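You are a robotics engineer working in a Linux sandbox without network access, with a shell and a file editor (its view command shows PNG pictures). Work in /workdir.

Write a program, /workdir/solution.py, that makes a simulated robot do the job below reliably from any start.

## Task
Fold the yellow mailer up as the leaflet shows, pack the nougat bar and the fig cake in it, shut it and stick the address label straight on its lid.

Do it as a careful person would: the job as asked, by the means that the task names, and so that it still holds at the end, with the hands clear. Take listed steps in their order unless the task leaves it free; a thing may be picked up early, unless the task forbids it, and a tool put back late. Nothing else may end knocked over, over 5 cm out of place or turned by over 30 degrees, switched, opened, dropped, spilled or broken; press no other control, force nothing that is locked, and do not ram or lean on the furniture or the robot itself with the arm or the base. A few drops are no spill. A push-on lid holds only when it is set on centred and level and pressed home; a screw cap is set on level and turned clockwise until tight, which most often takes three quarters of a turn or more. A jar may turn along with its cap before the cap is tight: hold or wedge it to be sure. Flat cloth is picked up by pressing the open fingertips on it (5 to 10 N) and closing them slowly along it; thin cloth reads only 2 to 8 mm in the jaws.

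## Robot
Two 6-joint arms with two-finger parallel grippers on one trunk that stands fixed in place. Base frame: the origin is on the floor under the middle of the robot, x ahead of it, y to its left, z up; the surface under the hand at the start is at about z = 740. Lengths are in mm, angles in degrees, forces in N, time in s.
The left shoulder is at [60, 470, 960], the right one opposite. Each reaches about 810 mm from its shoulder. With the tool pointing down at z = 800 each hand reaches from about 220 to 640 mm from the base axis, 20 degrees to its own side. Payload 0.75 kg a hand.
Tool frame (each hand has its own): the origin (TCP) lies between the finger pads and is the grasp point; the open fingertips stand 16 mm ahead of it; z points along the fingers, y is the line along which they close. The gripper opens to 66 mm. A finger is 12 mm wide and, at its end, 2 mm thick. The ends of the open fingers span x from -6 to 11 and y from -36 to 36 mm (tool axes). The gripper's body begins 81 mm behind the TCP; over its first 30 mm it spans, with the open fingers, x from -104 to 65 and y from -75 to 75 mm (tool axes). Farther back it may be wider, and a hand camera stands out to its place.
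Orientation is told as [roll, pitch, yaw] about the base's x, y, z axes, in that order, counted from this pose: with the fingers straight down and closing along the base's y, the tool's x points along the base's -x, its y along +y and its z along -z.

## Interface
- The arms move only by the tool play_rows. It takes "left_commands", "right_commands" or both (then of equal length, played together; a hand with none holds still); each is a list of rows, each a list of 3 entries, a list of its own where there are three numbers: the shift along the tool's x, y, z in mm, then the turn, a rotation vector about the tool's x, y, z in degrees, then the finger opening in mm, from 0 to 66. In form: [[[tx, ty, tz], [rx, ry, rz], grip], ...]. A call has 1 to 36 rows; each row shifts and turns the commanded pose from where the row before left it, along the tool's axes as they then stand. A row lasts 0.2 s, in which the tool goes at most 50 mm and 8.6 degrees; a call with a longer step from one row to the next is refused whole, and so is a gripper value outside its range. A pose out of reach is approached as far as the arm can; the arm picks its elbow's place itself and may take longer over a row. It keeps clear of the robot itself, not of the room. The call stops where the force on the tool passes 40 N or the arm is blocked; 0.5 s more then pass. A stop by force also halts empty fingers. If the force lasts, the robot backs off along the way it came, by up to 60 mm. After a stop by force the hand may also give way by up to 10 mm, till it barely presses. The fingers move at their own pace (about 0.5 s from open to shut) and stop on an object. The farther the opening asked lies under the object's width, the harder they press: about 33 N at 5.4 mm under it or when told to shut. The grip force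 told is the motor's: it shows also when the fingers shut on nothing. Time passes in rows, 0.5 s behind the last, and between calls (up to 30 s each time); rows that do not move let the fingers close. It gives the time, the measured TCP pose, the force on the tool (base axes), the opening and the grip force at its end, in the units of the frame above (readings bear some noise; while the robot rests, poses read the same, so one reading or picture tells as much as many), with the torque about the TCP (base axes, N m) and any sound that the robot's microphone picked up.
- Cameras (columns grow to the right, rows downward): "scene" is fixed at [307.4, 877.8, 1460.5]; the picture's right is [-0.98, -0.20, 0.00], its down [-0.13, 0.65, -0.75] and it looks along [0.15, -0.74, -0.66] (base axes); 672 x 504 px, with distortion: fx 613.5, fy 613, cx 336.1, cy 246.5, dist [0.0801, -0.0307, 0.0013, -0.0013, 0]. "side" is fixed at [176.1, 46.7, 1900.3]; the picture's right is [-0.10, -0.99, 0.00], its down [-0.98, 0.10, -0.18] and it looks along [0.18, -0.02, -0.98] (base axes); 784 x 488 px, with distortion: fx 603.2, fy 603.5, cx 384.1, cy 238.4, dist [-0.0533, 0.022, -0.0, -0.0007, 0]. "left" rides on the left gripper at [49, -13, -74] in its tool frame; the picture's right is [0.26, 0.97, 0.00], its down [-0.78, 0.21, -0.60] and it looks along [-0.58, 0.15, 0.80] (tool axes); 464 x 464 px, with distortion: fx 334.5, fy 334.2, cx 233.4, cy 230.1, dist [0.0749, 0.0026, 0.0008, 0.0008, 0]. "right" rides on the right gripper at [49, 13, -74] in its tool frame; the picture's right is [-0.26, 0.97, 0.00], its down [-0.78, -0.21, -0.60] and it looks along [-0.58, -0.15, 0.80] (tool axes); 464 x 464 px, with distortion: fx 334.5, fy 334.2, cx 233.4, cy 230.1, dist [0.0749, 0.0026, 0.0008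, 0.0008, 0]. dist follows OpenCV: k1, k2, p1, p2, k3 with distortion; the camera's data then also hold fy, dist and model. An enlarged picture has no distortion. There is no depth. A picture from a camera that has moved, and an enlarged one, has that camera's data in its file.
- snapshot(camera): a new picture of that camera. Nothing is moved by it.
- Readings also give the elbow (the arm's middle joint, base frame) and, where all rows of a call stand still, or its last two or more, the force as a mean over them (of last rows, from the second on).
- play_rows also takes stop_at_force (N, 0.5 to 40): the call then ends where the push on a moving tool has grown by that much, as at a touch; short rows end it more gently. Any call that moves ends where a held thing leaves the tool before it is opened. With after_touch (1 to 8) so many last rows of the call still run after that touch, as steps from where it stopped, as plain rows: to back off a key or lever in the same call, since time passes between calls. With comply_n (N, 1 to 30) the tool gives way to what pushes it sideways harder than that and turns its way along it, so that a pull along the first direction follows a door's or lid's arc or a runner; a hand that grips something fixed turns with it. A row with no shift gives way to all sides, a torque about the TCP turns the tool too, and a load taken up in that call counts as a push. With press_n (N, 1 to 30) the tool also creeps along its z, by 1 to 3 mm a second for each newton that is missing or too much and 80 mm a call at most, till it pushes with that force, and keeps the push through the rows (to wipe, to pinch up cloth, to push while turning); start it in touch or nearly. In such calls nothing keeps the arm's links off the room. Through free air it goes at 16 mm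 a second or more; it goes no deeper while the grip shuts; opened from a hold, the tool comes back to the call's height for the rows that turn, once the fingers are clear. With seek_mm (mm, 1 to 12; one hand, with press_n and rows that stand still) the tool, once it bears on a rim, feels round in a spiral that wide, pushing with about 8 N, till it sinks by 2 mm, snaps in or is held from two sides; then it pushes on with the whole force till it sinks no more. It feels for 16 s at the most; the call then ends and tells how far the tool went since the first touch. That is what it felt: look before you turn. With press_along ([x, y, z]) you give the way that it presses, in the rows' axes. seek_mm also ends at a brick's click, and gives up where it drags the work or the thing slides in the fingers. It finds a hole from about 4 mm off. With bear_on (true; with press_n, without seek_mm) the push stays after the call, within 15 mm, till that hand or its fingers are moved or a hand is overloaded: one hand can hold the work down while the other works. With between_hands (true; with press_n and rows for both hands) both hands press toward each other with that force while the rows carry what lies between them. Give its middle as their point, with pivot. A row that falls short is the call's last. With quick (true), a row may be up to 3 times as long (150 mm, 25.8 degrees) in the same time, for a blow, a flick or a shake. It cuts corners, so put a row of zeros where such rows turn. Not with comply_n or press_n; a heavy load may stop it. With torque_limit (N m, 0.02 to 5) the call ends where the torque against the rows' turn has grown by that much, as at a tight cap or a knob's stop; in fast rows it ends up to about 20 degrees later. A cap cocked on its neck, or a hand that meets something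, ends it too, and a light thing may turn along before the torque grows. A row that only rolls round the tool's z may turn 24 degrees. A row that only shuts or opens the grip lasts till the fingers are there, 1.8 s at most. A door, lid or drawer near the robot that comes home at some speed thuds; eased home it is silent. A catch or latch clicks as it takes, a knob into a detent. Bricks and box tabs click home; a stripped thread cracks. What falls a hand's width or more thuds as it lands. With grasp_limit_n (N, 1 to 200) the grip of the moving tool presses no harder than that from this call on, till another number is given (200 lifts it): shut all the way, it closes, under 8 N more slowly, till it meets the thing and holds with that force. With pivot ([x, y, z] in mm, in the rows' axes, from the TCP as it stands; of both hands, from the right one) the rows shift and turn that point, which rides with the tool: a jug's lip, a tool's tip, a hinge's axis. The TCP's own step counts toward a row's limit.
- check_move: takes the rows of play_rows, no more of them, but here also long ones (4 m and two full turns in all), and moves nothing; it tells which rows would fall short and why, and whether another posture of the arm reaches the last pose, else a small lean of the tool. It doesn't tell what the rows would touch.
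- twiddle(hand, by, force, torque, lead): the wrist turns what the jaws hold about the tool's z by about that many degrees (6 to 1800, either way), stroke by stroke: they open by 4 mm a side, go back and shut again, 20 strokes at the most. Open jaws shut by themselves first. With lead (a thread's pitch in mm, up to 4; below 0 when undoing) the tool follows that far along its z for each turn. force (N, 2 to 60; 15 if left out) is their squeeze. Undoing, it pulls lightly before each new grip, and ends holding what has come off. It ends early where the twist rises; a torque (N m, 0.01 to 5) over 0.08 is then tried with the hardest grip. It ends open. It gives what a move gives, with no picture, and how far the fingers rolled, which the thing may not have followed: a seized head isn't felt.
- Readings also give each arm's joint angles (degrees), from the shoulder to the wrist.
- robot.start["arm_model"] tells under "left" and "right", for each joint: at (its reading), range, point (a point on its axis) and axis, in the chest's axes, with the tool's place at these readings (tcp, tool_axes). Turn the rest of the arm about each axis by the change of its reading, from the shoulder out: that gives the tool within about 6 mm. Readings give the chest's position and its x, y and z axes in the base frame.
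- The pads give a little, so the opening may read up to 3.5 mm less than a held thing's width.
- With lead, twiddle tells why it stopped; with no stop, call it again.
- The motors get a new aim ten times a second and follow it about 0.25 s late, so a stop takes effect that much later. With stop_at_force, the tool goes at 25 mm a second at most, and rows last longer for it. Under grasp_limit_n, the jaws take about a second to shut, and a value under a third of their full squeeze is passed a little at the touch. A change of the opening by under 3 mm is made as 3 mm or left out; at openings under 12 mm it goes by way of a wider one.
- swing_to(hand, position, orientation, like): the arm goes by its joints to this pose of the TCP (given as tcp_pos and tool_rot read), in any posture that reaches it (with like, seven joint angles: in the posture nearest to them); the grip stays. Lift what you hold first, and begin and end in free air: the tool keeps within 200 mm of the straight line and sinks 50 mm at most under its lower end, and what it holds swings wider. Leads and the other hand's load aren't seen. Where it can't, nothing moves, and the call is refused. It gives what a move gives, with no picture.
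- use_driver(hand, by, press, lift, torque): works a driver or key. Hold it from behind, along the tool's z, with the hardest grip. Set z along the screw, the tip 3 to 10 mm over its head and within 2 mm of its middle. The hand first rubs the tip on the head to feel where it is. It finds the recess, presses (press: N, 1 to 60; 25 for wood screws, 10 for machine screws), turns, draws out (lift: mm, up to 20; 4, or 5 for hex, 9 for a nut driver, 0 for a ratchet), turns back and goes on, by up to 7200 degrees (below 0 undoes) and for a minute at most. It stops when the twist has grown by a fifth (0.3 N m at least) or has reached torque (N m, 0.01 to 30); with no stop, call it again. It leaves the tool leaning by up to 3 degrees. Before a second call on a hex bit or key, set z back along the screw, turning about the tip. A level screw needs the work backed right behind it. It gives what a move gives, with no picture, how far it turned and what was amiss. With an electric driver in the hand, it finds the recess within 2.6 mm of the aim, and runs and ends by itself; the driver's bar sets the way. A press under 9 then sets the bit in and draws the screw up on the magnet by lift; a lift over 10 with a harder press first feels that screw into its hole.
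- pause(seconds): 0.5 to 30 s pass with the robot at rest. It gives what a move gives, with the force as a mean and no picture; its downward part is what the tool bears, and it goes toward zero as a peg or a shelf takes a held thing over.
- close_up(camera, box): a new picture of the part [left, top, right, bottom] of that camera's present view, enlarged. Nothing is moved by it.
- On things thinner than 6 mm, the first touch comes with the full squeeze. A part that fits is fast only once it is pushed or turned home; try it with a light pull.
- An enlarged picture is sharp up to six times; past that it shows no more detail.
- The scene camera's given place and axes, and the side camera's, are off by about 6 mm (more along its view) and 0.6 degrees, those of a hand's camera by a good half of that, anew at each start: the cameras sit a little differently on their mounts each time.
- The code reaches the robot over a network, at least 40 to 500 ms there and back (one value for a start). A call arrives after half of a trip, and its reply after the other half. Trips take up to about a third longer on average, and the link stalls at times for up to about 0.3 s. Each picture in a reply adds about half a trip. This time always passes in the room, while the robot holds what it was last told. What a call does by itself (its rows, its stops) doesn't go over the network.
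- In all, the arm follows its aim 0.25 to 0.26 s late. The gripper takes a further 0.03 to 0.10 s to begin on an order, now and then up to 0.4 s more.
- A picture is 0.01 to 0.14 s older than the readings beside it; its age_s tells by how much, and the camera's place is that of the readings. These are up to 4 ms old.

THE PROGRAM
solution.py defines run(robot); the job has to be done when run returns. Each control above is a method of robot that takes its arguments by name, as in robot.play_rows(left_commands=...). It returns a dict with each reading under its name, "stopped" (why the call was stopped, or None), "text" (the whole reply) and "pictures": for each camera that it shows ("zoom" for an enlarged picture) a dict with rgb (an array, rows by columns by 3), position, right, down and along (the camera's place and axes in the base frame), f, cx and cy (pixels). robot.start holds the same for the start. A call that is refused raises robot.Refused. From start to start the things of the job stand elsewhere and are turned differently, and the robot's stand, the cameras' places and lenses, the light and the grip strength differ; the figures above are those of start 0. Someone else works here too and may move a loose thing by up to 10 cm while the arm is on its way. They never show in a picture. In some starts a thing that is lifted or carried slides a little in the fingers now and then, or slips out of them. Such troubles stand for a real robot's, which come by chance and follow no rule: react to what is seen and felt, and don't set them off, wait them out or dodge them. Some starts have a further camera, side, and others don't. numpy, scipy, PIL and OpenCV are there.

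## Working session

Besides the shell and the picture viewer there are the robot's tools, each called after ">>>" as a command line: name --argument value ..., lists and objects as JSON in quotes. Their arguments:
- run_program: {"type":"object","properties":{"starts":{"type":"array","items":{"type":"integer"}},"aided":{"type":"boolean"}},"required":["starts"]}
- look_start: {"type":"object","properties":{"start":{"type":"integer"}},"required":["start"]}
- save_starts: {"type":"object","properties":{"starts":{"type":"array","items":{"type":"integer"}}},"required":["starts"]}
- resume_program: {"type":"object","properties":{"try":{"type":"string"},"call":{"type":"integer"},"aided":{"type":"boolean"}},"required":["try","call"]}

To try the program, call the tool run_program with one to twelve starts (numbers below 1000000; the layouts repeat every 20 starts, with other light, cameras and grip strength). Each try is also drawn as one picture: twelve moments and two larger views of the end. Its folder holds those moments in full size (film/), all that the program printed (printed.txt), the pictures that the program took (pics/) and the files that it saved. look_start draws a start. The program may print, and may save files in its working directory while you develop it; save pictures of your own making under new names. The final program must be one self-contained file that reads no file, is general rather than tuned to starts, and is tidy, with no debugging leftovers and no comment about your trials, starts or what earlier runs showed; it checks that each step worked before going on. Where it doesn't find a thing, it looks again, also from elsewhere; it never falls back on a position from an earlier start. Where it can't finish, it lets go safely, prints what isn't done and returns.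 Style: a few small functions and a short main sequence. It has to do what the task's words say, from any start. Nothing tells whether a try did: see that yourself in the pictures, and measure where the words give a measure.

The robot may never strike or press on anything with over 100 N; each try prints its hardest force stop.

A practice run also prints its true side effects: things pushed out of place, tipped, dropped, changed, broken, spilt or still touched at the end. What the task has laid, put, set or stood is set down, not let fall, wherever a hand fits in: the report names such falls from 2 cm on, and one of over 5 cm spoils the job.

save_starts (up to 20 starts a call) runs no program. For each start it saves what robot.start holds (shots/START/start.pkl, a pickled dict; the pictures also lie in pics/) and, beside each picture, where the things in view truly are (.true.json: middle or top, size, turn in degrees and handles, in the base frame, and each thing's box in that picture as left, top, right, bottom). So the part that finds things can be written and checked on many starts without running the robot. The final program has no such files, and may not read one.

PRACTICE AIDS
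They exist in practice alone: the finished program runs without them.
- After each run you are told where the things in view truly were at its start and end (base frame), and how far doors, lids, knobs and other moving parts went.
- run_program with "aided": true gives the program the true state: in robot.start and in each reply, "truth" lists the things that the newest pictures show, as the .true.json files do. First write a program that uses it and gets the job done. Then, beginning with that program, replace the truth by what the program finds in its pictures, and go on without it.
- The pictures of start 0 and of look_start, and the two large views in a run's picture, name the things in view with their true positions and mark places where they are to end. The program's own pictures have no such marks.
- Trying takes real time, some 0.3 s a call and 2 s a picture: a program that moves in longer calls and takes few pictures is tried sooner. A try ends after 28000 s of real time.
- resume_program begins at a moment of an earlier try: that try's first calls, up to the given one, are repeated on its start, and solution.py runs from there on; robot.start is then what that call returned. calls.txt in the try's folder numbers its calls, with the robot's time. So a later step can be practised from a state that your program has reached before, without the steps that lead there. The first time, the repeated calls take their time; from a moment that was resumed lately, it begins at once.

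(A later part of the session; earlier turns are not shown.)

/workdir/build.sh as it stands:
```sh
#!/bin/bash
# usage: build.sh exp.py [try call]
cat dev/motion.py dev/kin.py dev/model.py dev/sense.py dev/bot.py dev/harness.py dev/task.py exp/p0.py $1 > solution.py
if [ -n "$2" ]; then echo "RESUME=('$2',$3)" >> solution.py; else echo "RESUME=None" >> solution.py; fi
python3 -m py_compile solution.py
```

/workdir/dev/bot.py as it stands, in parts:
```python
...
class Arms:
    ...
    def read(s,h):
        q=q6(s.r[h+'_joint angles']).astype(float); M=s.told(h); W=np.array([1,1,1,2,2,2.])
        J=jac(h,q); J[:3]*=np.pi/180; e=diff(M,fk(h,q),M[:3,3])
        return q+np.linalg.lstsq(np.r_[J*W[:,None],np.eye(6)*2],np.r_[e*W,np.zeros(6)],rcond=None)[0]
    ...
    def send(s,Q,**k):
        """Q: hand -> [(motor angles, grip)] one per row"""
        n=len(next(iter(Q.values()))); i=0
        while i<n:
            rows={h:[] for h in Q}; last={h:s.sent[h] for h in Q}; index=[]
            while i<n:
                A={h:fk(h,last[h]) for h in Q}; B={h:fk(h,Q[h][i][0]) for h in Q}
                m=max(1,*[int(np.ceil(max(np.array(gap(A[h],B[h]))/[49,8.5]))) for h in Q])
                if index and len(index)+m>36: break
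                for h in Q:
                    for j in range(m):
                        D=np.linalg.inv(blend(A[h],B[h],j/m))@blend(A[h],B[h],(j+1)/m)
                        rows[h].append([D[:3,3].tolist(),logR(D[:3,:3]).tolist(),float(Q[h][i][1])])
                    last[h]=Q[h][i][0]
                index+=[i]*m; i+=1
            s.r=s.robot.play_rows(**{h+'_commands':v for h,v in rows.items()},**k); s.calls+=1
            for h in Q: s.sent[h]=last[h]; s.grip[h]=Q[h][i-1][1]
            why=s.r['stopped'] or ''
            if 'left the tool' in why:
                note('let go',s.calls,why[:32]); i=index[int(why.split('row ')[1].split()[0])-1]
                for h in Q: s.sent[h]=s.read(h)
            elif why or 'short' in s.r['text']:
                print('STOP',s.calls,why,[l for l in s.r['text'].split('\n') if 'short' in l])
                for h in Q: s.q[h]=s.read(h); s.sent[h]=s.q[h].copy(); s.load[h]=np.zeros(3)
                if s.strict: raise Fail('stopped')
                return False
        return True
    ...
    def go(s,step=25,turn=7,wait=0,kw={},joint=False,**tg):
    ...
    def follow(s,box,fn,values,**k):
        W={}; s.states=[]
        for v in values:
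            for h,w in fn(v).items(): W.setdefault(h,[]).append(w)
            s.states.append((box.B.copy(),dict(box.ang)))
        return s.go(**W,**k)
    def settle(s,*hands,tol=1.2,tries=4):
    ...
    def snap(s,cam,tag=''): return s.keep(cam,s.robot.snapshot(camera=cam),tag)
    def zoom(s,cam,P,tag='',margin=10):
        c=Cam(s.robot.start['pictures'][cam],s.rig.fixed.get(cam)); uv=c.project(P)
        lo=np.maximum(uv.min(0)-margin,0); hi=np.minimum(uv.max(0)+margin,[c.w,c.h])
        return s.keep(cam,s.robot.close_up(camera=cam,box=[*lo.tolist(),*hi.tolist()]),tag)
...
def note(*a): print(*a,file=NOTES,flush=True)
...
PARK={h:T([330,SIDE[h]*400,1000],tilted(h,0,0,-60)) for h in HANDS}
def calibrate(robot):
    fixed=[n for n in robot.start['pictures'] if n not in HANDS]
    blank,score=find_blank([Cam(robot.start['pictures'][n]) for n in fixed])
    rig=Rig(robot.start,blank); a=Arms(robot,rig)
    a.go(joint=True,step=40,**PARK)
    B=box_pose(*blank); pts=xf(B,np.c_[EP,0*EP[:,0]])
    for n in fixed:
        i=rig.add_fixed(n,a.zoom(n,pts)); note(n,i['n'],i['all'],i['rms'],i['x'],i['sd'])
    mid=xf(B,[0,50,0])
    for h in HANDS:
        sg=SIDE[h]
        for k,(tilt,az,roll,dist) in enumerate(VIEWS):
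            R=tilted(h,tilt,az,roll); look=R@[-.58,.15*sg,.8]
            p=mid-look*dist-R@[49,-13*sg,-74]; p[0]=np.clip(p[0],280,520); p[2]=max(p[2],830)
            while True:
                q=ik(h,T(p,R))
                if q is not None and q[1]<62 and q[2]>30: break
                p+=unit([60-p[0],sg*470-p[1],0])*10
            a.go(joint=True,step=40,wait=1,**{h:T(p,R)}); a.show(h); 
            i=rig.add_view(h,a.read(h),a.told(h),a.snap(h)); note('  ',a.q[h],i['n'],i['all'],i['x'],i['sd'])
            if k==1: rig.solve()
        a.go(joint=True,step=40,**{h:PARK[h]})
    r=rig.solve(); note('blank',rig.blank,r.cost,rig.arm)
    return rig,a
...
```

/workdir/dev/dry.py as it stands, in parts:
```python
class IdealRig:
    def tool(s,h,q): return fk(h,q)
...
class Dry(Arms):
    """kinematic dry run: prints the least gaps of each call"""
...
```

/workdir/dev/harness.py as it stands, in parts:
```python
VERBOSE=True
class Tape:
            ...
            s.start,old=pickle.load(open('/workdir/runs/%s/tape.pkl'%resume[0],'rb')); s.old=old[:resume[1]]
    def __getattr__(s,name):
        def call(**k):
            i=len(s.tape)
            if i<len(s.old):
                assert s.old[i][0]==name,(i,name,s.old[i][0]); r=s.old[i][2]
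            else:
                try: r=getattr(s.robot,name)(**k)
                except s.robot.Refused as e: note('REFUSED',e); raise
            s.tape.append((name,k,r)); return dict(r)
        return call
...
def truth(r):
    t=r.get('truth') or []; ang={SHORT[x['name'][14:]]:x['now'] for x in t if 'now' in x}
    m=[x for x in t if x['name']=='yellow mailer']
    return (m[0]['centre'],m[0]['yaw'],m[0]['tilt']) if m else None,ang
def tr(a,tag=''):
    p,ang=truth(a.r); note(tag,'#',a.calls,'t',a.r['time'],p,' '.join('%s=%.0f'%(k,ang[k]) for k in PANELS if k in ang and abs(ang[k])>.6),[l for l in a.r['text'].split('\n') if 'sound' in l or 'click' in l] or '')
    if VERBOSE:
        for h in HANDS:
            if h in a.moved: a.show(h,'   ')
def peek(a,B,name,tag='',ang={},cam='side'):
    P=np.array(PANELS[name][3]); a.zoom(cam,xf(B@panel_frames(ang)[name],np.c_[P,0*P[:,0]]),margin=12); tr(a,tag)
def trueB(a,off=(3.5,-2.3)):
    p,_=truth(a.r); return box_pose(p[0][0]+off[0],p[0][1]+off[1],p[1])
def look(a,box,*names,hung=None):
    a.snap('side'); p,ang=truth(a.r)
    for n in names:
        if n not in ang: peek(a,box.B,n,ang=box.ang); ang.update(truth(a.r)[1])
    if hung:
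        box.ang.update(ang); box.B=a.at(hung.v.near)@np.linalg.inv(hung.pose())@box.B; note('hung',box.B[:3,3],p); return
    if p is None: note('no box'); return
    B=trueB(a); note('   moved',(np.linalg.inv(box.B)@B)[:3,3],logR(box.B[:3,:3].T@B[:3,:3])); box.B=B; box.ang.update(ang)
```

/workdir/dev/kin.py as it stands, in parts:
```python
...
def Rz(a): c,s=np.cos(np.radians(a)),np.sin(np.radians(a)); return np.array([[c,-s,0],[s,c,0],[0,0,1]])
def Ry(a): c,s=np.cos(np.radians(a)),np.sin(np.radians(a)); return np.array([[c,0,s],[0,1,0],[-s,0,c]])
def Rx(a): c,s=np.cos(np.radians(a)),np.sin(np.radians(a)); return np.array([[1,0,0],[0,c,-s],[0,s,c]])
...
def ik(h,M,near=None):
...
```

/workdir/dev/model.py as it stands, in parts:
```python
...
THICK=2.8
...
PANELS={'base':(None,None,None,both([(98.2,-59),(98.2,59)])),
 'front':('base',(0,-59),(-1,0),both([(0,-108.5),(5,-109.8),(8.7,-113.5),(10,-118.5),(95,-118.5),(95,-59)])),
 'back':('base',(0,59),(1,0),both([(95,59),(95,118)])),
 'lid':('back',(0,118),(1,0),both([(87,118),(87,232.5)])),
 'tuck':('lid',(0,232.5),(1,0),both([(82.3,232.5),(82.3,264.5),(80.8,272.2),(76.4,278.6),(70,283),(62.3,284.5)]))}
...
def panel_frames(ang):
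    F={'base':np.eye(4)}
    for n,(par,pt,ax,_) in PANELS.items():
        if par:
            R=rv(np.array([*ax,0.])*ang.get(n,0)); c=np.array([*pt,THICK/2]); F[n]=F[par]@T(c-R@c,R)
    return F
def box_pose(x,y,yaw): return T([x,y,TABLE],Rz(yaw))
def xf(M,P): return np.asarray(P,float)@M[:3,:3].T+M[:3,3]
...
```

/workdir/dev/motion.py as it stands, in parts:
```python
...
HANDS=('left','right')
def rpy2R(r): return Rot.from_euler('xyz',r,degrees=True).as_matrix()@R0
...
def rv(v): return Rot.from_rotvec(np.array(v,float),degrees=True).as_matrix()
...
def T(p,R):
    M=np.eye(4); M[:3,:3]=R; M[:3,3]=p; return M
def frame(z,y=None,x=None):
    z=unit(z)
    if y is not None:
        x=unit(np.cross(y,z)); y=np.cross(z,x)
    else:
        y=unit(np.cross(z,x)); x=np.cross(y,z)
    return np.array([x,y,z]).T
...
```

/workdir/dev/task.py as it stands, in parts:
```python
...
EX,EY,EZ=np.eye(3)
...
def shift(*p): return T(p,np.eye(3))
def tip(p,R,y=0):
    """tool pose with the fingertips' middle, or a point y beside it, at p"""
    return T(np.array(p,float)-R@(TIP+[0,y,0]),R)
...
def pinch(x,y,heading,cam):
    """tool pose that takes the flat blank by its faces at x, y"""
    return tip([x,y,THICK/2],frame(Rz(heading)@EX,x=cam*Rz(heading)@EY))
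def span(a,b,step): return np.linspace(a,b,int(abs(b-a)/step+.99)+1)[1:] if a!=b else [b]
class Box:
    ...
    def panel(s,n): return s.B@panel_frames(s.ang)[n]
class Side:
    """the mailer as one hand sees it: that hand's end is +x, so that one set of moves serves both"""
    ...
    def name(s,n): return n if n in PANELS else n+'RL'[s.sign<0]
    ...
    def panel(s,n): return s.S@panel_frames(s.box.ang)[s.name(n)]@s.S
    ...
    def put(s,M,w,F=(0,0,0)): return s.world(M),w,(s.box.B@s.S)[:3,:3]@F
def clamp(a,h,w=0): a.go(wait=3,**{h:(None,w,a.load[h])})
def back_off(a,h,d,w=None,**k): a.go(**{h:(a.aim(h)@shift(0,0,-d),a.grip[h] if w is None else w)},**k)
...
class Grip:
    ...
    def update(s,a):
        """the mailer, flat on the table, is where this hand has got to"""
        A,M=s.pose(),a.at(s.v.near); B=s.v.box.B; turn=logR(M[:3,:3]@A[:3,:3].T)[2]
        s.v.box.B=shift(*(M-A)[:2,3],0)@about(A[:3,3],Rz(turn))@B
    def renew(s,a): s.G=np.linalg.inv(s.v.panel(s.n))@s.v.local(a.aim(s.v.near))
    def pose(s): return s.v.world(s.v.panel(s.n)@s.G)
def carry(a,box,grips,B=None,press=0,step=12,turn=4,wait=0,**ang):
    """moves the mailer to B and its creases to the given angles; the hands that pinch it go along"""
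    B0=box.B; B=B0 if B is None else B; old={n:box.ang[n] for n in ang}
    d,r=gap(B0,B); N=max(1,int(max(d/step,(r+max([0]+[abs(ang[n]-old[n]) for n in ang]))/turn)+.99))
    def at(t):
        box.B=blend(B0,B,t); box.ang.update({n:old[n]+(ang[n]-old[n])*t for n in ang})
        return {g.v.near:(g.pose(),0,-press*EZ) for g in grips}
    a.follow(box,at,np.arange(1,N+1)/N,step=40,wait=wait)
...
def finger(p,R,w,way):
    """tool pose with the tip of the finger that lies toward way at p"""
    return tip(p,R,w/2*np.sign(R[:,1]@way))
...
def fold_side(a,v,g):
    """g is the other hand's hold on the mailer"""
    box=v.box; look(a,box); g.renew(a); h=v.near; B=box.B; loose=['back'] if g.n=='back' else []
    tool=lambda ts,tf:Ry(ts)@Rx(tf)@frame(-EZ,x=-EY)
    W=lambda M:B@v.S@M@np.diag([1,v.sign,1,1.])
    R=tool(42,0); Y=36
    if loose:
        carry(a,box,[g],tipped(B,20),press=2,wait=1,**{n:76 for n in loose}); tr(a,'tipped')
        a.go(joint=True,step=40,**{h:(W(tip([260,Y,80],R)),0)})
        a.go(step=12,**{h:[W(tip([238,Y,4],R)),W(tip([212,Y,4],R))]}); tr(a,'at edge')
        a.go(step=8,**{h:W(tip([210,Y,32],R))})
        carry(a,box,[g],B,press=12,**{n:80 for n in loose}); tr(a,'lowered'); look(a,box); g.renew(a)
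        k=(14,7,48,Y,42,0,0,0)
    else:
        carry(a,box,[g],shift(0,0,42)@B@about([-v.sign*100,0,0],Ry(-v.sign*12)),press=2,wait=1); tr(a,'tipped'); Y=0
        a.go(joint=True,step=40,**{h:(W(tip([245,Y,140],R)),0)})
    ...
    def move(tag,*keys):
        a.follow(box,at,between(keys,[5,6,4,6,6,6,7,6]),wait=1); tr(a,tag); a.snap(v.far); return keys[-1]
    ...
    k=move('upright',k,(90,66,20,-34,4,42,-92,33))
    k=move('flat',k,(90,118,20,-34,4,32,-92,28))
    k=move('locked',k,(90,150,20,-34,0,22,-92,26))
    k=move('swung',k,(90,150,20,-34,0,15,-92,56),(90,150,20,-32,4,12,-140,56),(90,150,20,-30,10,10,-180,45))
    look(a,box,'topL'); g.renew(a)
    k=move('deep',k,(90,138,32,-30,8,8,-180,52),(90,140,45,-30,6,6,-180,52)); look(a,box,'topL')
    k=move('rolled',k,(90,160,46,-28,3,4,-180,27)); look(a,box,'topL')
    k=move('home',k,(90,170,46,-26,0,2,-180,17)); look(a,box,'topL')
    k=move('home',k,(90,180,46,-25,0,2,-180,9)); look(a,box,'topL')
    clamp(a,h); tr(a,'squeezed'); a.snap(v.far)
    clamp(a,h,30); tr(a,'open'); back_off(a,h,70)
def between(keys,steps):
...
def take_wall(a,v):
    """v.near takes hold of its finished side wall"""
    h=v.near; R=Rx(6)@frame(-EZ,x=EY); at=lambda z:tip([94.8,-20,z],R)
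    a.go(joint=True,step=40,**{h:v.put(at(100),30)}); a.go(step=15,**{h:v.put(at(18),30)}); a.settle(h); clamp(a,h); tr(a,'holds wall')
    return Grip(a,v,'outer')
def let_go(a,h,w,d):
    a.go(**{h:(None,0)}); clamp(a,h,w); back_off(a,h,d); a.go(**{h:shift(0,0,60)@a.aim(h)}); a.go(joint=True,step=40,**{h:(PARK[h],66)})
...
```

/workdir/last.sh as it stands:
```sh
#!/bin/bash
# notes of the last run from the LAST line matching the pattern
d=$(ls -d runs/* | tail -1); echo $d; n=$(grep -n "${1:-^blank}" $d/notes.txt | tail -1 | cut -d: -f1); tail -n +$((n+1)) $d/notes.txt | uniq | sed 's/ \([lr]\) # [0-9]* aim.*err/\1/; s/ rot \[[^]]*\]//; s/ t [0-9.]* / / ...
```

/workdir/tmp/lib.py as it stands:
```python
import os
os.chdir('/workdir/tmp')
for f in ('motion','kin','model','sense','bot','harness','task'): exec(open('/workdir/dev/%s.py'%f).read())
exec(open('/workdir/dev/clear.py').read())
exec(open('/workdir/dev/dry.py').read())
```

```bash
cd /workdir && ./last.sh '^end' | sed 's/outerL=[0-9]* //; s/[bf]earL=[0-9]* //g'
```

```text
runs/045_start11
 l [-1.5 0.3 -1.4] F [-1. 0.4 -5.7] w 0.0 23.7
holds wall # 163 ([448, 29, 742], -90, 0) front=88 back=91 topL=94 innerL=86  | l [ 0.7 -0.2 -0.9] F [ 1.9 -1.2 7. ] w 8.2 32.2
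 moved [ 0. -2. 0.] [0. 0. 1.]
swapped # 169 ([448, 29, 741], -90, 0) front=88 back=91 topL=94 innerL=86  | r [ 0.9 -1.4 10.6] F [8.3 1.6 1.5] w 66.0 0.1
shifted # 171 ([380, 104, 742], -90, 0) front=88 back=91 topL=94 innerL=86  | l [-0.4 0.8 -0.5] F [ 4.7 -4.6 -1. ] w 8.2 32.0
 moved [-1.7 -1.5 0. ] [0. 0. 0.]
behind # 174 ([379, 104, 742], -91, 0) front=88 topL=94 innerL=86  | r [ 8.2 2.4 14.7] F [-3.7 -6.1 5.7] w 0.0 24.9
ear in # 175 ([380, 105, 743], -90, 1) front=88 back=90 fearR=138 topL=94 innerL=86  | r [14.7 0.3 15.2] F [ 3.9 -1.9 2.8] w 0.0 25.0
ear free # 178 ([380, 106, 742], -90, 0) front=88 fearR=72 topL=94 innerL=86  | r [ 7.4 -1.8 12.7] F [ 4.7 3.1 -5.7] w 0.0 25.0
 moved [-2. 0. 0.] [0. 0. 0.]
behind # 181 ([379, 106, 742], -90, 0) front=88 topL=94 innerL=86  | r [ 7.5 0.4 13.4] F [-9. -6. 5.] w 0.0 24.8
ear in # 182 ([380, 106, 742], -90, 0) front=88 back=90 bearR=166 fearR=72 topL=94 innerL=86  | r [ 7.7 0.5 12.4] F [-6.2 -8.6 4.9] w 0.0 25.0
ear free # 185 ([380, 106, 742], -90, 0) front=88 bearR=86 fearR=72 topL=94 innerL=86  | r [ 8. -1.1 9.5] F [ 5.5 4.6 -6.5] w 0.0 25.0
 # 188 ([380, 106, 742], -90, 0) front=88 bearR=86 fearR=72 topL=94 innerL=86  | r [ 8. -1.1 9.5] F [ 5.5 4.6 -6.5] w 0.0 25.0
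 moved [0. 0. 0.] [0. 0. 0.]
right ears # 188 ([380, 106, 742], -90, 0) front=88 bearR=86 fearR=72 topL=94 innerL=86  | r [ 8. -1.1 9.5] F [ 5.5 4.6 -6.5] w 0.0 25.0
 moved [0. 0. 0.] [0. 0. 0.]
tipped # 190 ([380, 104, 806], -91, 12) front=88 bearR=86 fearR=72 topL=94 innerL=86  | l [ 0.4 -0.3 -0.2] F [ 7.9 -7.4 -5.1] w 8.2 32.3
at edge # 192 ([382, 110, 803], -90, 11) front=88 outerR=9 topR=8 innerR=7 bearR=86 fearR=72 topL=94 innerL=87  | r [ 8.3 -2.5 13.2] F [-8.5 -9.4 4. ] w 0.0 25.0
lowered # 193 ([379, 104, 748], -90, 4) front=85 outerR=26 topR=15 innerR=13 bearR=86 topL=94 innerL=86  | l [-1.8 2.6 -0.7] F [-8.9 10.9 19.2] w 8.8 32.1
 moved [ 2. -1. 0.] [-0. 0. -0.]
half # 195 ([379, 104, 741], -90, 0) outerR=28 topR=63 innerR=14 bearR=86 fearR=75 topL=94 innerL=86  | r [ 8.1 0.1 15.3] F [-5. -6.2 4.2] w 0.0 24.3
 moved [0. 0. 0.] [0. 0. 0.]
wall # 198 ([379, 104, 741], -90, 0) outerR=28 topR=64 innerR=13 bearR=86 fearR=75 topL=94 innerL=86  | l [-1.5 1.2 -1. ] F [-6.9 7.1 18.7] w 8.2 32.2
 moved [0. 0. 0.] [0. 0. 0.]
up # 200 ([379, 104, 741], -90, 0) front=86 outerR=9 bearR=86 fearR=72 topL=94 innerL=86  | r [ 8.8 -0.6 13.5] F [ -7.1 -12.9 0.3] w 0.0 25.0
 moved [0. 0. 0.] [0. 0. 0.]
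over # 203 ([379, 104, 741], -90, 0) front=86 back=90 outerR=9 bearR=86 fearR=72 topL=94 innerL=86  | r [ 8.9 1.8 13.3] F [0.9 2.1 3.2] w 66.0 0.0
upright # 205 ([379, 104, 741], -90, 0) front=87 outerR=9 bearR=86 fearR=72 topL=94 innerL=86  | r [ 9.6 0.8 15.3] F [-2.1 -8.7 2.3] w 33.3 0.1
flat # 207 ([379, 103, 741], -90, 0) front=87 outerR=9 topR=32 bearR=86 fearR=72 topL=94 innerL=86  | r [ 9.5 2.2 13.8] F [ -5.4 -11.9 2.9] w 27.2 0.0
locked # 209 ([379, 103, 741], -90, 0) front=87 outerR=9 topR=32 bearR=86 fearR=72 topL=94 innerL=86  | r [ 9.8 1.5 16. ] F [ -4.3 -10.7 2.7] w 27.2 0.1
swung # 211 ([370, 98, 741], -95, 0) outerR=4 topR=32 bearR=86 fearR=31 topL=94 innerL=86  | r [ 7.3 0.2 12.1] F [ 4.3 6.9 -4.9] w 45.6 0.1
 moved [ 6. -9. 0.] [ 0. 0. -5.]
deep # 214 ([370, 98, 741], -95, 0) front=88 outerR=4 topR=32 bearR=86 fearR=31 topL=94 innerL=86  | r [ 5.9 1.9 13.6] F [ -6.5 -10.7 2.7] w 52.4 0.0
 moved [-0. 0. 0.] [0. 0. 0.]
rolled # 217 ([370, 98, 741], -95, 0) front=88 outerR=4 topR=32 bearR=86 fearR=31 topL=94 innerL=86  | r [ 7.2 0.9 14.1] F [ -8.9 -13.9 2.1] w 26.9 0.2
 moved [-0. 0. 0.] [0. 0. 0.]
home # 220 ([370, 98, 741], -95, 0) front=88 outerR=4 topR=32 bearR=86 fearR=31 topL=94 innerL=86  | r [ 8.5 -0.5 13.3] F [ -8.2 -14.1 2.2] w 17.0 0.1
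 moved [-0. 0. 0.] [0. 0. 0.]
home # 223 ([370, 98, 741], -95, 0) front=88 outerR=4 topR=32 bearR=86 fearR=31 topL=94 innerL=86  | r [ 6.9 1. 10.2] F [ 6.5 10.7 -3.7] w 8.8 0.1
 moved [-0. 0. 0.] [0. 0. 0.]
squeezed # 226 ([370, 98, 741], -95, 0) front=88 outerR=4 topR=32 bearR=86 fearR=31 topL=94 innerL=86  | r [ 7.4 1.2 10.9] F [ 4.3 7.8 -4.4] w 0.0 25.7
open # 228 ([370, 98, 741], -95, 0) front=88 outerR=4 topR=32 bearR=86 fearR=31 topL=94 innerL=86  | r [ 7.5 0.9 10.8] F [ 8.3 14.6 -4.2] w 29.9 0.0
 moved [-0.1 1. 0. ] [0. 0. 1.]
pressed # 235 ([371, 98, 741], -94, 0) outerR=4 topR=32 bearR=86 fearR=32 topL=94 innerL=86  | r [ 1.6 -8.8 -19.7] F [-2.7 -3. 2.8] w 0.0 24.7
None
right side # 237 ([371, 98, 741], -94, 0) front=88 bearR=86 fearR=32 topL=94 innerL=86  | r [ 7.4 -1.3 11. ] F [ 0.6 -0.4 -5.3] w 0.0 25.0
```

```bash
cd /workdir && python3 - <<'E'
s=open('dev/bot.py').read()
old=s[s.index("            if 'left the tool' in why:"):s.index("                if s.strict: raise")]
new='''            if why:
                for h in HANDS:
                    Q.setdefault(h,[(s.sent[h],s.grip[h])]*n); s.sent[h]=s.read(h)
            if hasattr(s.robot,'cmd') and not s.robot.live:
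                for h in HANDS: s.sent[h]=ik(h,s.robot.cmd[h],s.sent[h])
            if 'left the tool' in why:
                note('let go',s.calls,why[:32]); i=index[int(why.split('row ')[1].split()[0])-1]
            elif why or 'short' in s.r['text']:
                print('STOP',s.calls,why,[l for l in s.r['text'].split('\\n') if 'short' in l])
                for h in Q: s.q[h]=s.read(h); s.sent[h]=s.q[h].copy(); s.load[h]=np.zeros(3)
'''
open('dev/bot.py','w').write(s.replace(old,new))
s=open('dev/harness.py').read()
s=s.replace("    def __getattr__(s,name):","        s.live=False; s.cmd={h:T(s.start[h+'_tcp_pos'],rpy2R(s.start[h+'_tool_rot'])) for h in HANDS}\n    def __getattr__(s,name):")
s=s.replace("r=s.old[i][2]\n            else:\n","""k,r=s.old[i][1:]
                for h in HANDS:
                    for row in k.get(h+'_commands') or []: s.cmd[h]=s.cmd[h]@T(row[0],rv(row[1]))
                    if r.get('stopped'): s.cmd[h]=T(r[h+'_tcp_pos'],rpy2R(r[h+'_tool_rot']))
            else:
                s.live=True
""")
open('dev/harness.py','w').write(s)
E
sed -i "s/,158)/,165)/g" exp/e19.py
./build.sh exp/e19.py 045_start11 171
```

```text
(no output)
```

>>> resume_program --try "045_start11" --call 171 --aided true

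```text
start 11: the program ran to its end; ended at 438 s after 68 calls; force stops 0; side effects: sweets box left side is still touched; sweets box left inner is still touched; picture: runs/046_start11/film.png
truly, at the start (base frame, mm): yellow mailer middle [333.0, -6.0, 741.0], turned -96.0 degrees; nougat bar middle [501.0, 412.0, 748.0], turned 69.0 degrees; yellow mailer inside top [337.0, -7.0, 743.0], turned -96.0 degrees; fig cake middle [291.0, 330.0, 749.0], turned 147.0 degrees; address label middle [477.0, -396.0, 816.0], turned -68.0 degrees; yellow mailer left inner wall middle [353.0, 186.0, 741.0], turned to 0.0 degrees (shut 90.0, open 0.0); yellow mailer left wall top middle [349.0, 154.0, 741.0], turned to 0.0 degrees (shut 90.0, open 0.0); yellow mailer left outer wall middle [346.0, 121.0, 741.0], turned to -0.0 degrees (shut 90.0, open 0.0); yellow mailer left back ear middle [432.0, 105.0, 741.0], turned to 0.0 degrees (shut 90.0, open 0.0); yellow mailer right outer wall middle [319.0, -134.0, 741.0], turned to -0.0 degrees (shut 90.0, open 0.0); yellow mailer right wall top middle [316.0, -166.0, 741.0], turned to 0.0 degrees (shut 90.0, open 0.0); yellow mailer right back ear middle [407.0, -136.0, 741.0], turned to 0.0 degrees (shut 90.0, open 0.0); yellow mailer left front ear middle [258.0, 123.0, 741.0], turned to -0.0 degrees (shut 90.0, open 0.0); yellow mailer right inner wall middle [313.0, -198.0, 741.0], turned to 0.0 degrees (shut 90.0, open 0.0); yellow mailer right front ear middle [233.0, -118.0, 741.0], turned to -0.0 degrees (shut 90.0, open 0.0); yellow mailer back wall middle [421.0, -16.0, 741.0], turned to -0.0 degrees (shut 90.0, open 0.0)
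truly, at the end (base frame, mm): yellow mailer middle [382.0, 102.0, 741.0], turned -89.0 degrees; nougat bar middle [501.0, 412.0, 748.0], turned 69.0 degrees; yellow mailer inside top [386.0, 102.0, 743.0], turned -89.0 degrees; fig cake middle [291.0, 330.0, 749.0], turned 147.0 degrees; address label middle [477.0, -396.0, 816.0], turned -68.0 degrees; yellow mailer left outer wall middle [381.0, 200.0, 771.0], turned to 90.0 degrees (shut 90.0, open 0.0); yellow mailer left inner wall middle [381.0, 194.0, 771.0], turned to 87.2 degrees (shut 90.0, open 0.0); yellow mailer left wall top middle [381.0, 197.0, 800.0], turned to 93.3 degrees (shut 90.0, open 0.0); yellow mailer left back ear middle [414.0, 198.0, 770.0], turned to 89.6 degrees (shut 90.0, open 0.0); yellow mailer right inner wall middle [383.0, -12.0, 807.0], turned to 41.4 degrees (shut 90.0, open 0.0); yellow mailer right lid wing middle [443.0, -6.0, 859.0], turned to 0.9 degrees (shut 90.0, open 0.0); yellow mailer right wall top middle [384.0, -36.0, 787.0], turned to 57.8 degrees (shut 90.0, open 0.0); yellow mailer right front ear middle [351.0, 6.0, 769.0], turned to 87.4 degrees (shut 90.0, open 0.0); yellow mailer right outer wall middle [383.0, -17.0, 763.0], turned to 46.1 degrees (shut 90.0, open 0.0); yellow mailer right back ear middle [416.0, 6.0, 770.0], turned to 86.0 degrees (shut 90.0, open 0.0); yellow mailer front wall middle [323.0, 101.0, 771.0], turned to 91.1 degrees (shut 90.0, open 0.0)
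truly, parts that move: yellow mailer left inner wall turns from 90 (shut) to 0 (open) degrees: 0 at the start, 0 to 88.8 on the way, 87.2 at the end; yellow mailer left wall top turns from 90 (shut) to 0 (open) degrees: 0 at the start, 0 to 94.2 on the way, 93.3 at the end; yellow mailer left outer wall turns from 90 (shut) to 0 (open) degrees: -0 at the start, -0 to 90.3 on the way, 90 at the end; yellow mailer left back ear turns from 90 (shut) to 0 (open) degrees: 0 at the start, 0 to 89.9 on the way, 89.6 at the end; yellow mailer right outer wall turns from 90 (shut) to 0 (open) degrees: -0 at the start, -3.1 to 90.4 on the way, 46.1 at the end; yellow mailer right wall top turns from 90 (shut) to 0 (open) degrees: 0 at the start, 0 to 99.4 on the way, 57.8 at the end; yellow mailer right back ear turns from 90 (shut) to 0 (open) degrees: 0 at the start, 0 to 161.6 on the way, 86 at the end; yellow mailer left front ear turns from 90 (shut) to 0 (open) degrees: -0 at the start, -0 to 89.9 on the way, 89.6 at the end
```

```bash
cd /workdir && ./last.sh '^shifted' | sed 's/outerL=[0-9]* //; s/[bf]earL=[0-9]* //g; s/topL=9. innerL=8. //' | grep -v moved
```

```text
runs/046_start11
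 l [-0.4 0.8 -0.5] F [ 4.7 -4.6 -1. ] w 8.2 32.0
behind # 174 ([379, 105, 742], -91, 0) front=88  | r [ 2.7 -0.8 0.5] F [-3.8 -6.5 6.1] w 0.0 25.1
ear in # 175 ([379, 105, 742], -91, 0) front=88 fearR=157  | r [ 3.2 -2.6 -1.3] F [3.6 2.7 1.1] w 0.0 25.1
ear free # 178 ([379, 105, 742], -91, 0) front=88 fearR=82  | r [ 2.6 -2.6 0.6] F [ 7.8 6.1 -6.9] w 0.0 24.8
behind # 181 ([378, 106, 742], -91, 0) front=88  | r [ 1.9 -0.3 0.7] F [-8.3 -7.1 4.9] w 0.0 25.2
ear in # 182 ([378, 106, 742], -91, 0) back=90 bearR=162 fearR=82  | r [ 0.4 -1.2 -1.9] F [-6.6 -7.4 5.8] w 0.0 25.9
ear free # 185 ([379, 106, 742], -91, 0) front=88 bearR=84 fearR=82  | r [ 1. -2.8 -4.2] F [ 3.1 2.7 -6. ] w 0.0 25.1
 # 188 ([379, 106, 742], -91, 0) front=88 bearR=84 fearR=82  | r [ 1. -2.8 -4.2] F [ 3.1 2.7 -6. ] w 0.0 25.1
right ears # 188 ([379, 106, 742], -91, 0) front=88 bearR=84 fearR=82  | r [ 1. -2.8 -4.2] F [ 3.1 2.7 -6. ] w 0.0 25.1
tipped # 190 ([379, 104, 803], -91, 11) front=88 outerR=-3 bearR=84 fearR=82  | l [ 0.2 -0.4 -1. ] F [ 7.2 -6.7 -6. ] w 8.2 32.1
at edge # 192 ([385, 117, 797], -90, 8) front=88 back=90 outerR=5 topR=2  | r [ 11.3 -14.2 -2. ] F [ -6.5 -19.6 4.8] w 0.0 25.0
lowered # 193 ([378, 105, 743], -90, 1) front=88 outerR=34 topR=9 innerR=8 bearR=85  | l [-3.1 2.9 -0.8] F [-10. 12.3 20.4] w 8.2 32.3
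half # 195 ([378, 105, 742], -90, 0) outerR=60 topR=6 innerR=5 bearR=87 fearR=86  | r [ 2.3 -1.4 1.8] F [-5.6 -7.2 3.4] w 0.0 25.0
wall # 198 ([378, 105, 742], -90, 0) outerR=60 topR=6 innerR=5 bearR=87 fearR=86  | l [-2.4 2.3 -0.9] F [-9.3 10.7 20.1] w 8.2 32.3
up # 200 ([378, 105, 741], -90, 0) outerR=90 topR=27 innerR=11 bearR=90 fearR=90  | r [ 5.9 -4.2 0.6] F [ -6. -17.3 2.8] w 0.0 25.4
over # 203 ([375, 103, 741], -93, 0) front=88 outerR=90 topR=39 innerR=11 bearR=90 fearR=90  | r [ 5.2 -0.8 0.5] F [1. 0.4 5.2] w 66.0 0.5
upright # 205 ([380, 104, 741], -90, 0) front=91 outerR=90 topR=54 innerR=10 bearR=90 fearR=90  | r [-0.9 -0.7 -0.3] F [-5.1 -9.6 6.1] w 31.6 1.6
flat # 207 ([380, 104, 741], -90, 0) front=91 outerR=90 topR=97 innerR=9 bearR=90 fearR=90  | r [-0.3 3.2 2.1] F [ -7.1 -10.7 6.6] w 27.5 0.4
locked # 209 ([380, 104, 741], -90, 0) front=91 outerR=90 topR=99 innerR=15 bearR=90 fearR=90  | r [-1.1 8.2 8.3] F [-4.8 -3.5 6.8] w 27.5 1.4
swung # 211 ([381, 103, 741], -89, 0) front=91 outerR=88 topR=98 innerR=22 bearR=89 fearR=90  | r [-0.8 3.4 6.1] F [ 0.5 6. -0.5] w 44.5 0.5
deep # 214 ([381, 103, 741], -89, 0) front=91 outerR=88 topR=98 innerR=38 bearR=89 fearR=90  | r [1.4 0.5 2.7] F [ -7. -10.6 4.3] w 52.0 0.6
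rolled # 217 ([381, 103, 741], -89, 0) front=91 outerR=89 topR=98 innerR=60 bearR=90 fearR=90  | r [0.2 0.1 2.7] F [ -9.5 -13.3 4.5] w 25.2 1.9
home # 220 ([382, 103, 742], -89, 0) front=91 outerR=89 topR=97 innerR=64 bearR=90 fearR=90  | r [-1.1 2.2 3.6] F [-11.6 -14.2 4.8] w 22.8 31.1
home # 223 ([382, 103, 742], -89, 0) front=91 outerR=89 topR=91 innerR=72 bearR=90 fearR=90  | r [-3.1 5.3 4.9] F [1.9 7.9 0.5] w 21.1 26.2
squeezed # 226 ([382, 103, 742], -89, 0) front=91 outerR=89 topR=88 innerR=76 bearR=90 fearR=90  | r [-2.4 4.8 5. ] F [2.2 8.6 0.8] w 20.4 29.7
open # 228 ([382, 103, 741], -89, 0) front=91 outerR=89 topR=86 innerR=73 bearR=89 fearR=90  | r [-2.3 4.6 5.2] F [-2. -2.6 0.4] w 29.9 0.6
pressed # 237 ([382, 102, 741], -89, 0) outerR=47 topR=70 innerR=50 bearR=87 fearR=88  | r [ 2.9 -0.5 0.4] F [ -8.8 -11.7 20.6] w 0.0 25.0
None
right side # 239 ([382, 102, 741], -89, 0) front=91 outerR=46 innerR=41 bearR=86 fearR=87  | r [ 1.9 -1.9 -1.3] F [ 0.6 0.2 -4.7] w 0.0 24.9
```

```bash
cd /workdir && python3 - <<'E'
s=open('dev/task.py').read()
old=s[s.index("    k=move('home',k,(90,180,46,-25,0,2,-180,9)); look(a,box,'topL')"):s.index("    clamp(a,h,30); tr(a,'open'); back_off(a,h,70)")]
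new='''    if loose:
'''+''.join('    '+l+'\n' for l in old.splitlines())+'''    else:
        rock=lambda ts,X:v.put(tip([X,-26,17],Ry(ts)@Rx(2)@Rz(180)@tool(0,0)),0)
        for ts,X in ((3,91),(6,92),(9,93),(12,94),(0,95)):
            a.go(turn=2,wait=1,**{h:rock(ts,X)}); look(a,box,'topR'); tr(a,'rock %d'%ts)
'''
open('dev/task.py','w').write(s.replace(old,new))
s=open('dev/harness.py').read()
s=s.replace("note('   moved'","0 and note('   moved'")
open('dev/harness.py','w').write(s)
E
grep -n "^22[0-3] " runs/046_start11/calls.txt; ./build.sh exp/e19.py 046_start11 222
```

```text
220:220 421.1 s play_rows
221:221 421.2 s snapshot
222:222 421.5 s snapshot
223:223 422.8 s play_rows
```

>>> resume_program --try "046_start11" --call 222 --aided true

```text
start 11: the program ran to its end; ended at 450 s after 22 calls; force stops 0; side effects: sweets box left side is still touched; sweets box left inner is still touched; picture: runs/047_start11/film.png
truly, at the start (base frame, mm): yellow mailer middle [333.0, -6.0, 741.0], turned -96.0 degrees; nougat bar middle [501.0, 412.0, 748.0], turned 69.0 degrees; yellow mailer inside top [337.0, -7.0, 743.0], turned -96.0 degrees; fig cake middle [291.0, 330.0, 749.0], turned 147.0 degrees; address label middle [477.0, -396.0, 816.0], turned -68.0 degrees; yellow mailer left inner wall middle [353.0, 186.0, 741.0], turned to 0.0 degrees (shut 90.0, open 0.0); yellow mailer left wall top middle [349.0, 154.0, 741.0], turned to 0.0 degrees (shut 90.0, open 0.0); yellow mailer left outer wall middle [346.0, 121.0, 741.0], turned to -0.0 degrees (shut 90.0, open 0.0); yellow mailer left back ear middle [432.0, 105.0, 741.0], turned to 0.0 degrees (shut 90.0, open 0.0); yellow mailer right outer wall middle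 [319.0, -134.0, 741.0], turned to -0.0 degrees (shut 90.0, open 0.0); yellow mailer right wall top middle [316.0, -166.0, 741.0], turned to 0.0 degrees (shut 90.0, open 0.0); yellow mailer right back ear middle [407.0, -136.0, 741.0], turned to 0.0 degrees (shut 90.0, open 0.0); yellow mailer left front ear middle [258.0, 123.0, 741.0], turned to -0.0 degrees (shut 90.0, open 0.0); yellow mailer right inner wall middle [313.0, -198.0, 741.0], turned to 0.0 degrees (shut 90.0, open 0.0); yellow mailer right front ear middle [233.0, -118.0, 741.0], turned to -0.0 degrees (shut 90.0, open 0.0); yellow mailer back wall middle [421.0, -16.0, 741.0], turned to -0.0 degrees (shut 90.0, open 0.0)
truly, at the end (base frame, mm): yellow mailer middle [382.0, 101.0, 741.0], turned -89.0 degrees; nougat bar middle [501.0, 412.0, 748.0], turned 69.0 degrees; yellow mailer inside top [386.0, 101.0, 743.0], turned -89.0 degrees; fig cake middle [291.0, 330.0, 749.0], turned 147.0 degrees; address label middle [477.0, -396.0, 816.0], turned -68.0 degrees; yellow mailer left outer wall middle [381.0, 200.0, 771.0], turned to 90.0 degrees (shut 90.0, open 0.0); yellow mailer left inner wall middle [381.0, 193.0, 771.0], turned to 87.0 degrees (shut 90.0, open 0.0); yellow mailer left wall top middle [381.0, 196.0, 800.0], turned to 93.5 degrees (shut 90.0, open 0.0); yellow mailer right wall top middle [384.0, 6.0, 800.0], turned to 94.4 degrees (shut 90.0, open 0.0); yellow mailer right lid wing middle [445.0, -6.0, 859.0], turned to 0.9 degrees (shut 90.0, open 0.0); yellow mailer right outer wall middle [384.0, 3.0, 771.0], turned to 89.6 degrees (shut 90.0, open 0.0); yellow mailer right inner wall middle [384.0, 10.0, 771.0], turned to 84.8 degrees (shut 90.0, open 0.0); yellow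 mailer front wall middle [324.0, 100.0, 771.0], turned to 91.0 degrees (shut 90.0, open 0.0); yellow mailer left lid wing middle [442.0, 211.0, 859.0], turned to -0.8 degrees (shut 90.0, open 0.0); yellow mailer lid middle [443.0, 102.0, 858.0], turned to 0.3 degrees (shut 90.0, open 0.0); yellow mailer back wall middle [442.0, 102.0, 771.0], turned to 88.9 degrees (shut 90.0, open 0.0)
truly, parts that move: yellow mailer left inner wall turns from 90 (shut) to 0 (open) degrees: 0 at the start, 0 to 88.8 on the way, 87 at the end; yellow mailer left wall top turns from 90 (shut) to 0 (open) degrees: 0 at the start, 0 to 94.2 on the way, 93.5 at the end; yellow mailer left outer wall turns from 90 (shut) to 0 (open) degrees: -0 at the start, -0 to 90.3 on the way, 90 at the end; yellow mailer left back ear turns from 90 (shut) to 0 (open) degrees: 0 at the start, 0 to 89.9 on the way, 89.6 at the end; yellow mailer right outer wall turns from 90 (shut) to 0 (open) degrees: -0 at the start, -3.1 to 90.4 on the way, 89.6 at the end; yellow mailer right wall top turns from 90 (shut) to 0 (open) degrees: 0 at the start, 0 to 99.4 on the way, 94.4 at the end; yellow mailer right back ear turns from 90 (shut) to 0 (open) degrees: 0 at the start, 0 to 161.6 on the way, 89.5 at the end; yellow mailer left front ear turns from 90 (shut) to 0 (open) degrees: -0 at the start, -0 to 89.9 on the way, 89.6 at the end
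```

```bash
cd /workdir && ./last.sh '^rolled' | sed 's/outerL=[0-9]* //; s/[bf]earL=[0-9]* //g; s/topL=9. innerL=8. //' | grep -v moved
```

```text
runs/047_start11
 r [0.2 0.1 2.7] F [ -9.5 -13.3 4.5] w 25.2 1.9
home # 220 ([382, 103, 742], -89, 0) front=91 outerR=89 topR=97 innerR=64 bearR=90 fearR=90  | r [-1.1 2.2 3.6] F [-11.6 -14.2 4.8] w 22.8 31.1
rock 3 # 224 ([383, 103, 741], -89, 0) front=91 outerR=89 topR=81 innerR=86 bearR=90 fearR=90  | r [-0.8 1.4 2.6] F [ 4.9 12.5 0.4] w 17.7 22.2
rock 6 # 226 ([383, 103, 741], -89, 0) front=91 outerR=90 topR=71 innerR=104 bearR=90 fearR=90  | r [-1.7 0.2 2.8] F [3.9 9.6 1.9] w 12.2 22.3
rock 9 # 228 ([383, 103, 741], -89, 0) front=91 outerR=90 topR=69 innerR=110 bearR=90 fearR=90  | r [-1.6 0.3 3. ] F [ 7. 14.7 0.8] w 10.5 31.6
rock 12 # 230 ([383, 103, 741], -89, 0) front=91 outerR=90 topR=64 innerR=112 bearR=90 fearR=90  | r [-1.7 2. 3.2] F [ 8.2 16.8 0.2] w 12.9 31.9
rock 0 # 232 ([383, 102, 741], -89, 0) front=91 outerR=90 topR=80 innerR=100 bearR=90 fearR=90 ['heard: click, click'] | r [-1.2 0.1 1.8] F [-10.4 -14.4 5.2] w 8.2 32.0
open # 233 ([383, 102, 741], -89, 0) front=91 outerR=90 topR=80 innerR=99 bearR=90 fearR=90  | r [-1.4 0.4 1.9] F [-3.9 -5.5 0. ] w 30.3 0.1
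pressed # 242 ([383, 102, 741], -89, 0) outerR=90 topR=94 innerR=87 bearR=90 fearR=90  | r [2.9 0.1 0.1] F [-0.5 -0.3 21.2] w 0.0 22.8
None
right side # 244 ([382, 101, 741], -89, 0) front=91 outerR=90 topR=94 innerR=85 fearR=90  | r [ 1.1 -3.7 -1.2] F [ 8.9 13.3 -2.8] w 0.0 23.5
```

```bash
cd /workdir
cat >> dev/task.py <<'E'
def fold_wing(a,v,g):
    h=v.near; look(a,v.box,'lid'); g.renew(a); R=Ry(68)@frame(-EZ,x=EX); v['lid']=0
    def at(th):
        v['wing']=max(th,0); p=xf(v.panel('lid'),[87,180,THICK/2])+Rz(-th)@[38,np.interp(th,[0,40,90,135],[8,4,3,1.5]),0]
        w=np.clip(v.panel('lid')[1,3]*0+64-p[1],8,66) if th>30 else 20
        return {h:v.put(finger(p,R,w,-EY),w)}
    M,w,_=at(-20)[h]
    a.go(joint=True,step=40,**{h:(shift(0,0,40)@M@shift(0,0,-50),w)}); a.go(step=15,**{h:M}); tr(a,'behind')
    a.follow(v.box,at,span(-20,90,8),wait=1); look(a,v.box,'lid',v.name('wing'),keep=1); tr(a,'wing 90')
    a.follow(v.box,at,span(90,140,8),wait=1); look(a,v.box,'lid',v.name('wing'),keep=1); tr(a,'wing 140')
    a.follow(v.box,at,span(140,172,8)); clamp(a,h); look(a,v.box,'lid',v.name('wing'),keep=1); tr(a,'wing flat')
    a.follow(v.box,at,span(172,75,8)); v['wing']=90; back_off(a,h,50); look(a,v.box,'lid',v.name('wing')); tr(a,'wing free')
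def crease_tuck(a,v,hold):
    box=v.box; h=v.near; look(a,box,'lid','tuck'); hold.renew(a); g=Grip(a,v,'tuck'); g.G=pinch(35,264,-90,1); M=g.pose()
    a.go(joint=True,step=40,**{h:(M@shift(0,0,-50),40)}); a.go(step=15,**{h:M}); a.settle(h); clamp(a,h); tr(a,'tuck held')
    carry(a,box,[g],tuck=85,lid=-5,turn=6,wait=1); look(a,box,'lid','tuck',keep=1); tr(a,'creased')
    carry(a,box,[g],tuck=55,lid=0,turn=6); clamp(a,h,30); back_off(a,h,50); look(a,box,'lid','tuck'); tr(a,'tuck free')
E
python3 - <<'E'
s=open('/workdir/dev/harness.py').read()
s=s.replace("def look(a,box,*names,hung=None):","def look(a,box,*names,hung=None,keep=0):").replace("    if hung:","    if keep: return\n    if hung:")
s=s.replace("ang.update(truth(a.r)[1])","ang.update(truth(a.r)[1])").replace("a.zoom(cam,xf(B@panel_frames(ang)[name],np.c_[P,0*P[:,0]]),margin=12); tr(a,tag)","a.zoom(cam,xf(B@panel_frames(ang)[name],np.c_[P,0*P[:,0]]),margin=12)")
s=s.replace("    p,ang=truth(a.r); note(tag,'#',a.calls,'t',a.r['time'],p,' '.join('%s=%.0f'%(k,ang[k]) for k in PANELS if k in ang and abs(ang[k])>.6)","    p,ang=truth(a.r); ang={**SEEN,**ang}; SEEN.clear(); note(tag,'#',a.calls,'t',a.r['time'],p,' '.join('%s=%.0f'%(k,ang[k]) for k in PANELS if k in ang and abs(ang[k])>.6 and not k.startswith(MUTE))")
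s=s.replace("    if keep: return","    SEEN.update(ang)\n    if keep: return").replace("VERBOSE=True","VERBOSE=True; SEEN={}; MUTE=()")
open('/workdir/dev/harness.py','w').write(s)
s=open('/workdir/exp/e19.py').read()
s+='''    global MUTE; MUTE=('outer','top','inner','bear','fear')
    a.go(joint=True,step=40,right=(PARK['right'],30)); carry(a,box,[g],box_pose(395,40,-90),press=3); carry(a,box,[g],press=12,wait=1); tr(a,'centre')
    fold_wing(a,R,g); look(a,box); g=take_wall(a,R); let_go(a,'left',30,70); carry(a,box,[g],press=12,wait=1)
    fold_wing(a,L,g); crease_tuck(a,L,g); a.snap('scene'); tr(a,'ready')
'''
open('/workdir/exp/e20.py','w').write(s)
E
cat > tmp/t.py <<'E'
exec(open('/workdir/tmp/lib.py').read())
box=Box(box_pose(395,40,-90)); a=Dry(box); L=Side(box,-1); R=Side(box,1)
box.ang.update(front=90,back=90,outerL=90,topL=92,innerL=88,bearL=90,fearL=90,outerR=90,topR=92,innerR=88,bearR=90,fearR=90); a.quiet=True
g=take_wall(a,L); a.quiet=False
fold_wing(a,R,g); g=take_wall(a,R); let_go(a,'left',30,70); fold_wing(a,L,g); crease_tuck(a,L,g)
E
python3 tmp/t.py | grep -v "^   --" | sed 's/ [LR]:[a-zA-Z]*\/finger[-+]1:-\?[0-9]//g' | cut -c1-150
```

```text
#4 n11 R[ 19  32  95  82  62 -121] z99 
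#5 n5 R[ 24  41  91  88  58 -127] z98 FEEDER 26 
#6 n14 R[ 30  38  99  96  53 -132] z98 FEEDER 23
#7 n7 R[ 33  40  93  95  51 -128] z98 FEEDER 42
#8 n4 R[ 34  42  89  94  51 -126] z98
#9 n1 R[ 34  42  89  94  51 -126] z98
#10 n13 R[ 29  37 100  95  54 -133] z98 FEEDER 33
#11 n2 R[ 24  32 105  91  58 -133] z99 FEEDER 33 
#12 n16 R[ 55  37  75  -5  65 -123] z77 FEEDER 38
#13 n6 R[ 55  45  78  -6  54 -122] z17 
#14 n1 R[ 55  45  78  -6  54 -122] z17
#15 n1 L[ 49  35  97  -7  44 -126] z17
#16 n1 L[ 49  35  97  -7  44 -126] z17 
#17 n3 L[ 50  26  97  -6  54 -127] z40 
#18 n3 L[ 50  21  92  -5  63 -128] z99 
#19 n9 L[ 15 -14 117  0  77 -103] z99 
#20 n11 L[  9  29 100  78  70 -125] z99 
#21 n5 L[ 15  38  98  84  64 -132] z98 
#22 n14 L[ 21  33 108  91  60 -137] z98
#23 n7 L[ 24  35 103  93  58 -135] z98
#24 n4 L[ 25  37 100  92  57 -132] z98
#25 n1 L[ 25  37 100  92  57 -132] z98
#26 n13 L[ 19  33 108  90  61 -138] z98
#27 n2 L[ 13  29 112  85  65 -137] z99 Traceback (most recent call last):
  File "/workdir/tmp/t.py", line 5, in <module>
    fold_wing(a,R,g); g=take_wall(a,R); let_go(a,'left',30,70); fold_wing(a,L,g); crease_tuck(a,L,g)
                                                                                  ~~~~~~~~~~~^^^^^^^
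  File "<string>", line 208, in crease_tuck
  File "<string>", line 83, in go
  File "<string>", line 65, in plan
Fail: out of reach left [ 454.   72. 1011.]
```

```bash
cd /workdir && sed -i 's/g.G=pinch(35,264,-90,1)/g.G=pinch(62,262,-160,CAM)/' dev/task.py && echo "CAM=1" >> dev/task.py && cat > tmp/t2.py <<'E'
exec(open('/workdir/tmp/lib.py').read())
for CAM in (1,-1):
  for sg in (-1,1):
    box=Box(box_pose(395,40,-90)); a=Dry(box); L=Side(box,sg); R=Side(box,-sg)
    box.ang.update(front=90,back=90,outerL=90,topL=92,innerL=88,bearL=90,fearL=90,outerR=90,topR=92,innerR=88,bearR=90,fearR=90,wingL=90,wingR=90); a.quiet=True
    g=take_wall(a,R); a.quiet=False; print(CAM,sg)
    try: crease_tuck(a,L,g)
    except Fail as e: print(e)
E
python3 tmp/t2.py | grep -v "^   --" | sed 's/ [LR]:[a-zA-Z]*\/finger[-+]1:-\?[0-9]//g' | cut -c1-150 | grep -v "^#[69]"
```

```text
1 -1
#4 n11 L[ 17  22 104  83  65 -122] z99 
#5 n4 L[ 23  27 100  87  60 -122] z99 
#7 n15 L!![ 29  29 122 134  65 -240] z99 j5min 52 j2max 29
#8 n5 L!![ 29  22 121 122  55 -205] z99 j5min 55 j2max 27
#10 n2 L!![ 22  17 128 117  59 -205] z99 j5min 57 j2max 20 
1 1
#4 n12 R[ 27  27  96  86  57 -117] z99 
#5 n4 R[ 32  33  90  88  53 -116] z99 
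#7 n15 R!![ 39  33 111 142  57 -240] z99 j5min 44 j2max 33
#8 n5 R!![ 39  28 110 130  47 -205] z99 j5min 47 j2max 32
#10 n2 R!![ 34  22 119 127  51 -206] z99 j5min 49 j2max 25 
-1 -1
#4 n23 L[ 17 23 104 83 65 58] z99 
#5 n4 L[ 23 27 101 87 60 57] z99 
#7 n15 L[ 29 29 121 133 65 -59] z99
#8 n5 L[ 28 23 120 122 55 -25] z99
#10 n2 L[ 22 18 127 117 59 -25] z99 
-1 1
#4 n23 R[27 27 96 87 57 62] z99 
#5 n4 R[32 33 90 89 53 63] z99 
#7 n15 R[ 39 34 110 142 57 -59] z99
#8 n5 R[ 38 28 109 129 47 -25] z99
#10 n2 R[ 34 22 119 126 51 -26] z99 
```

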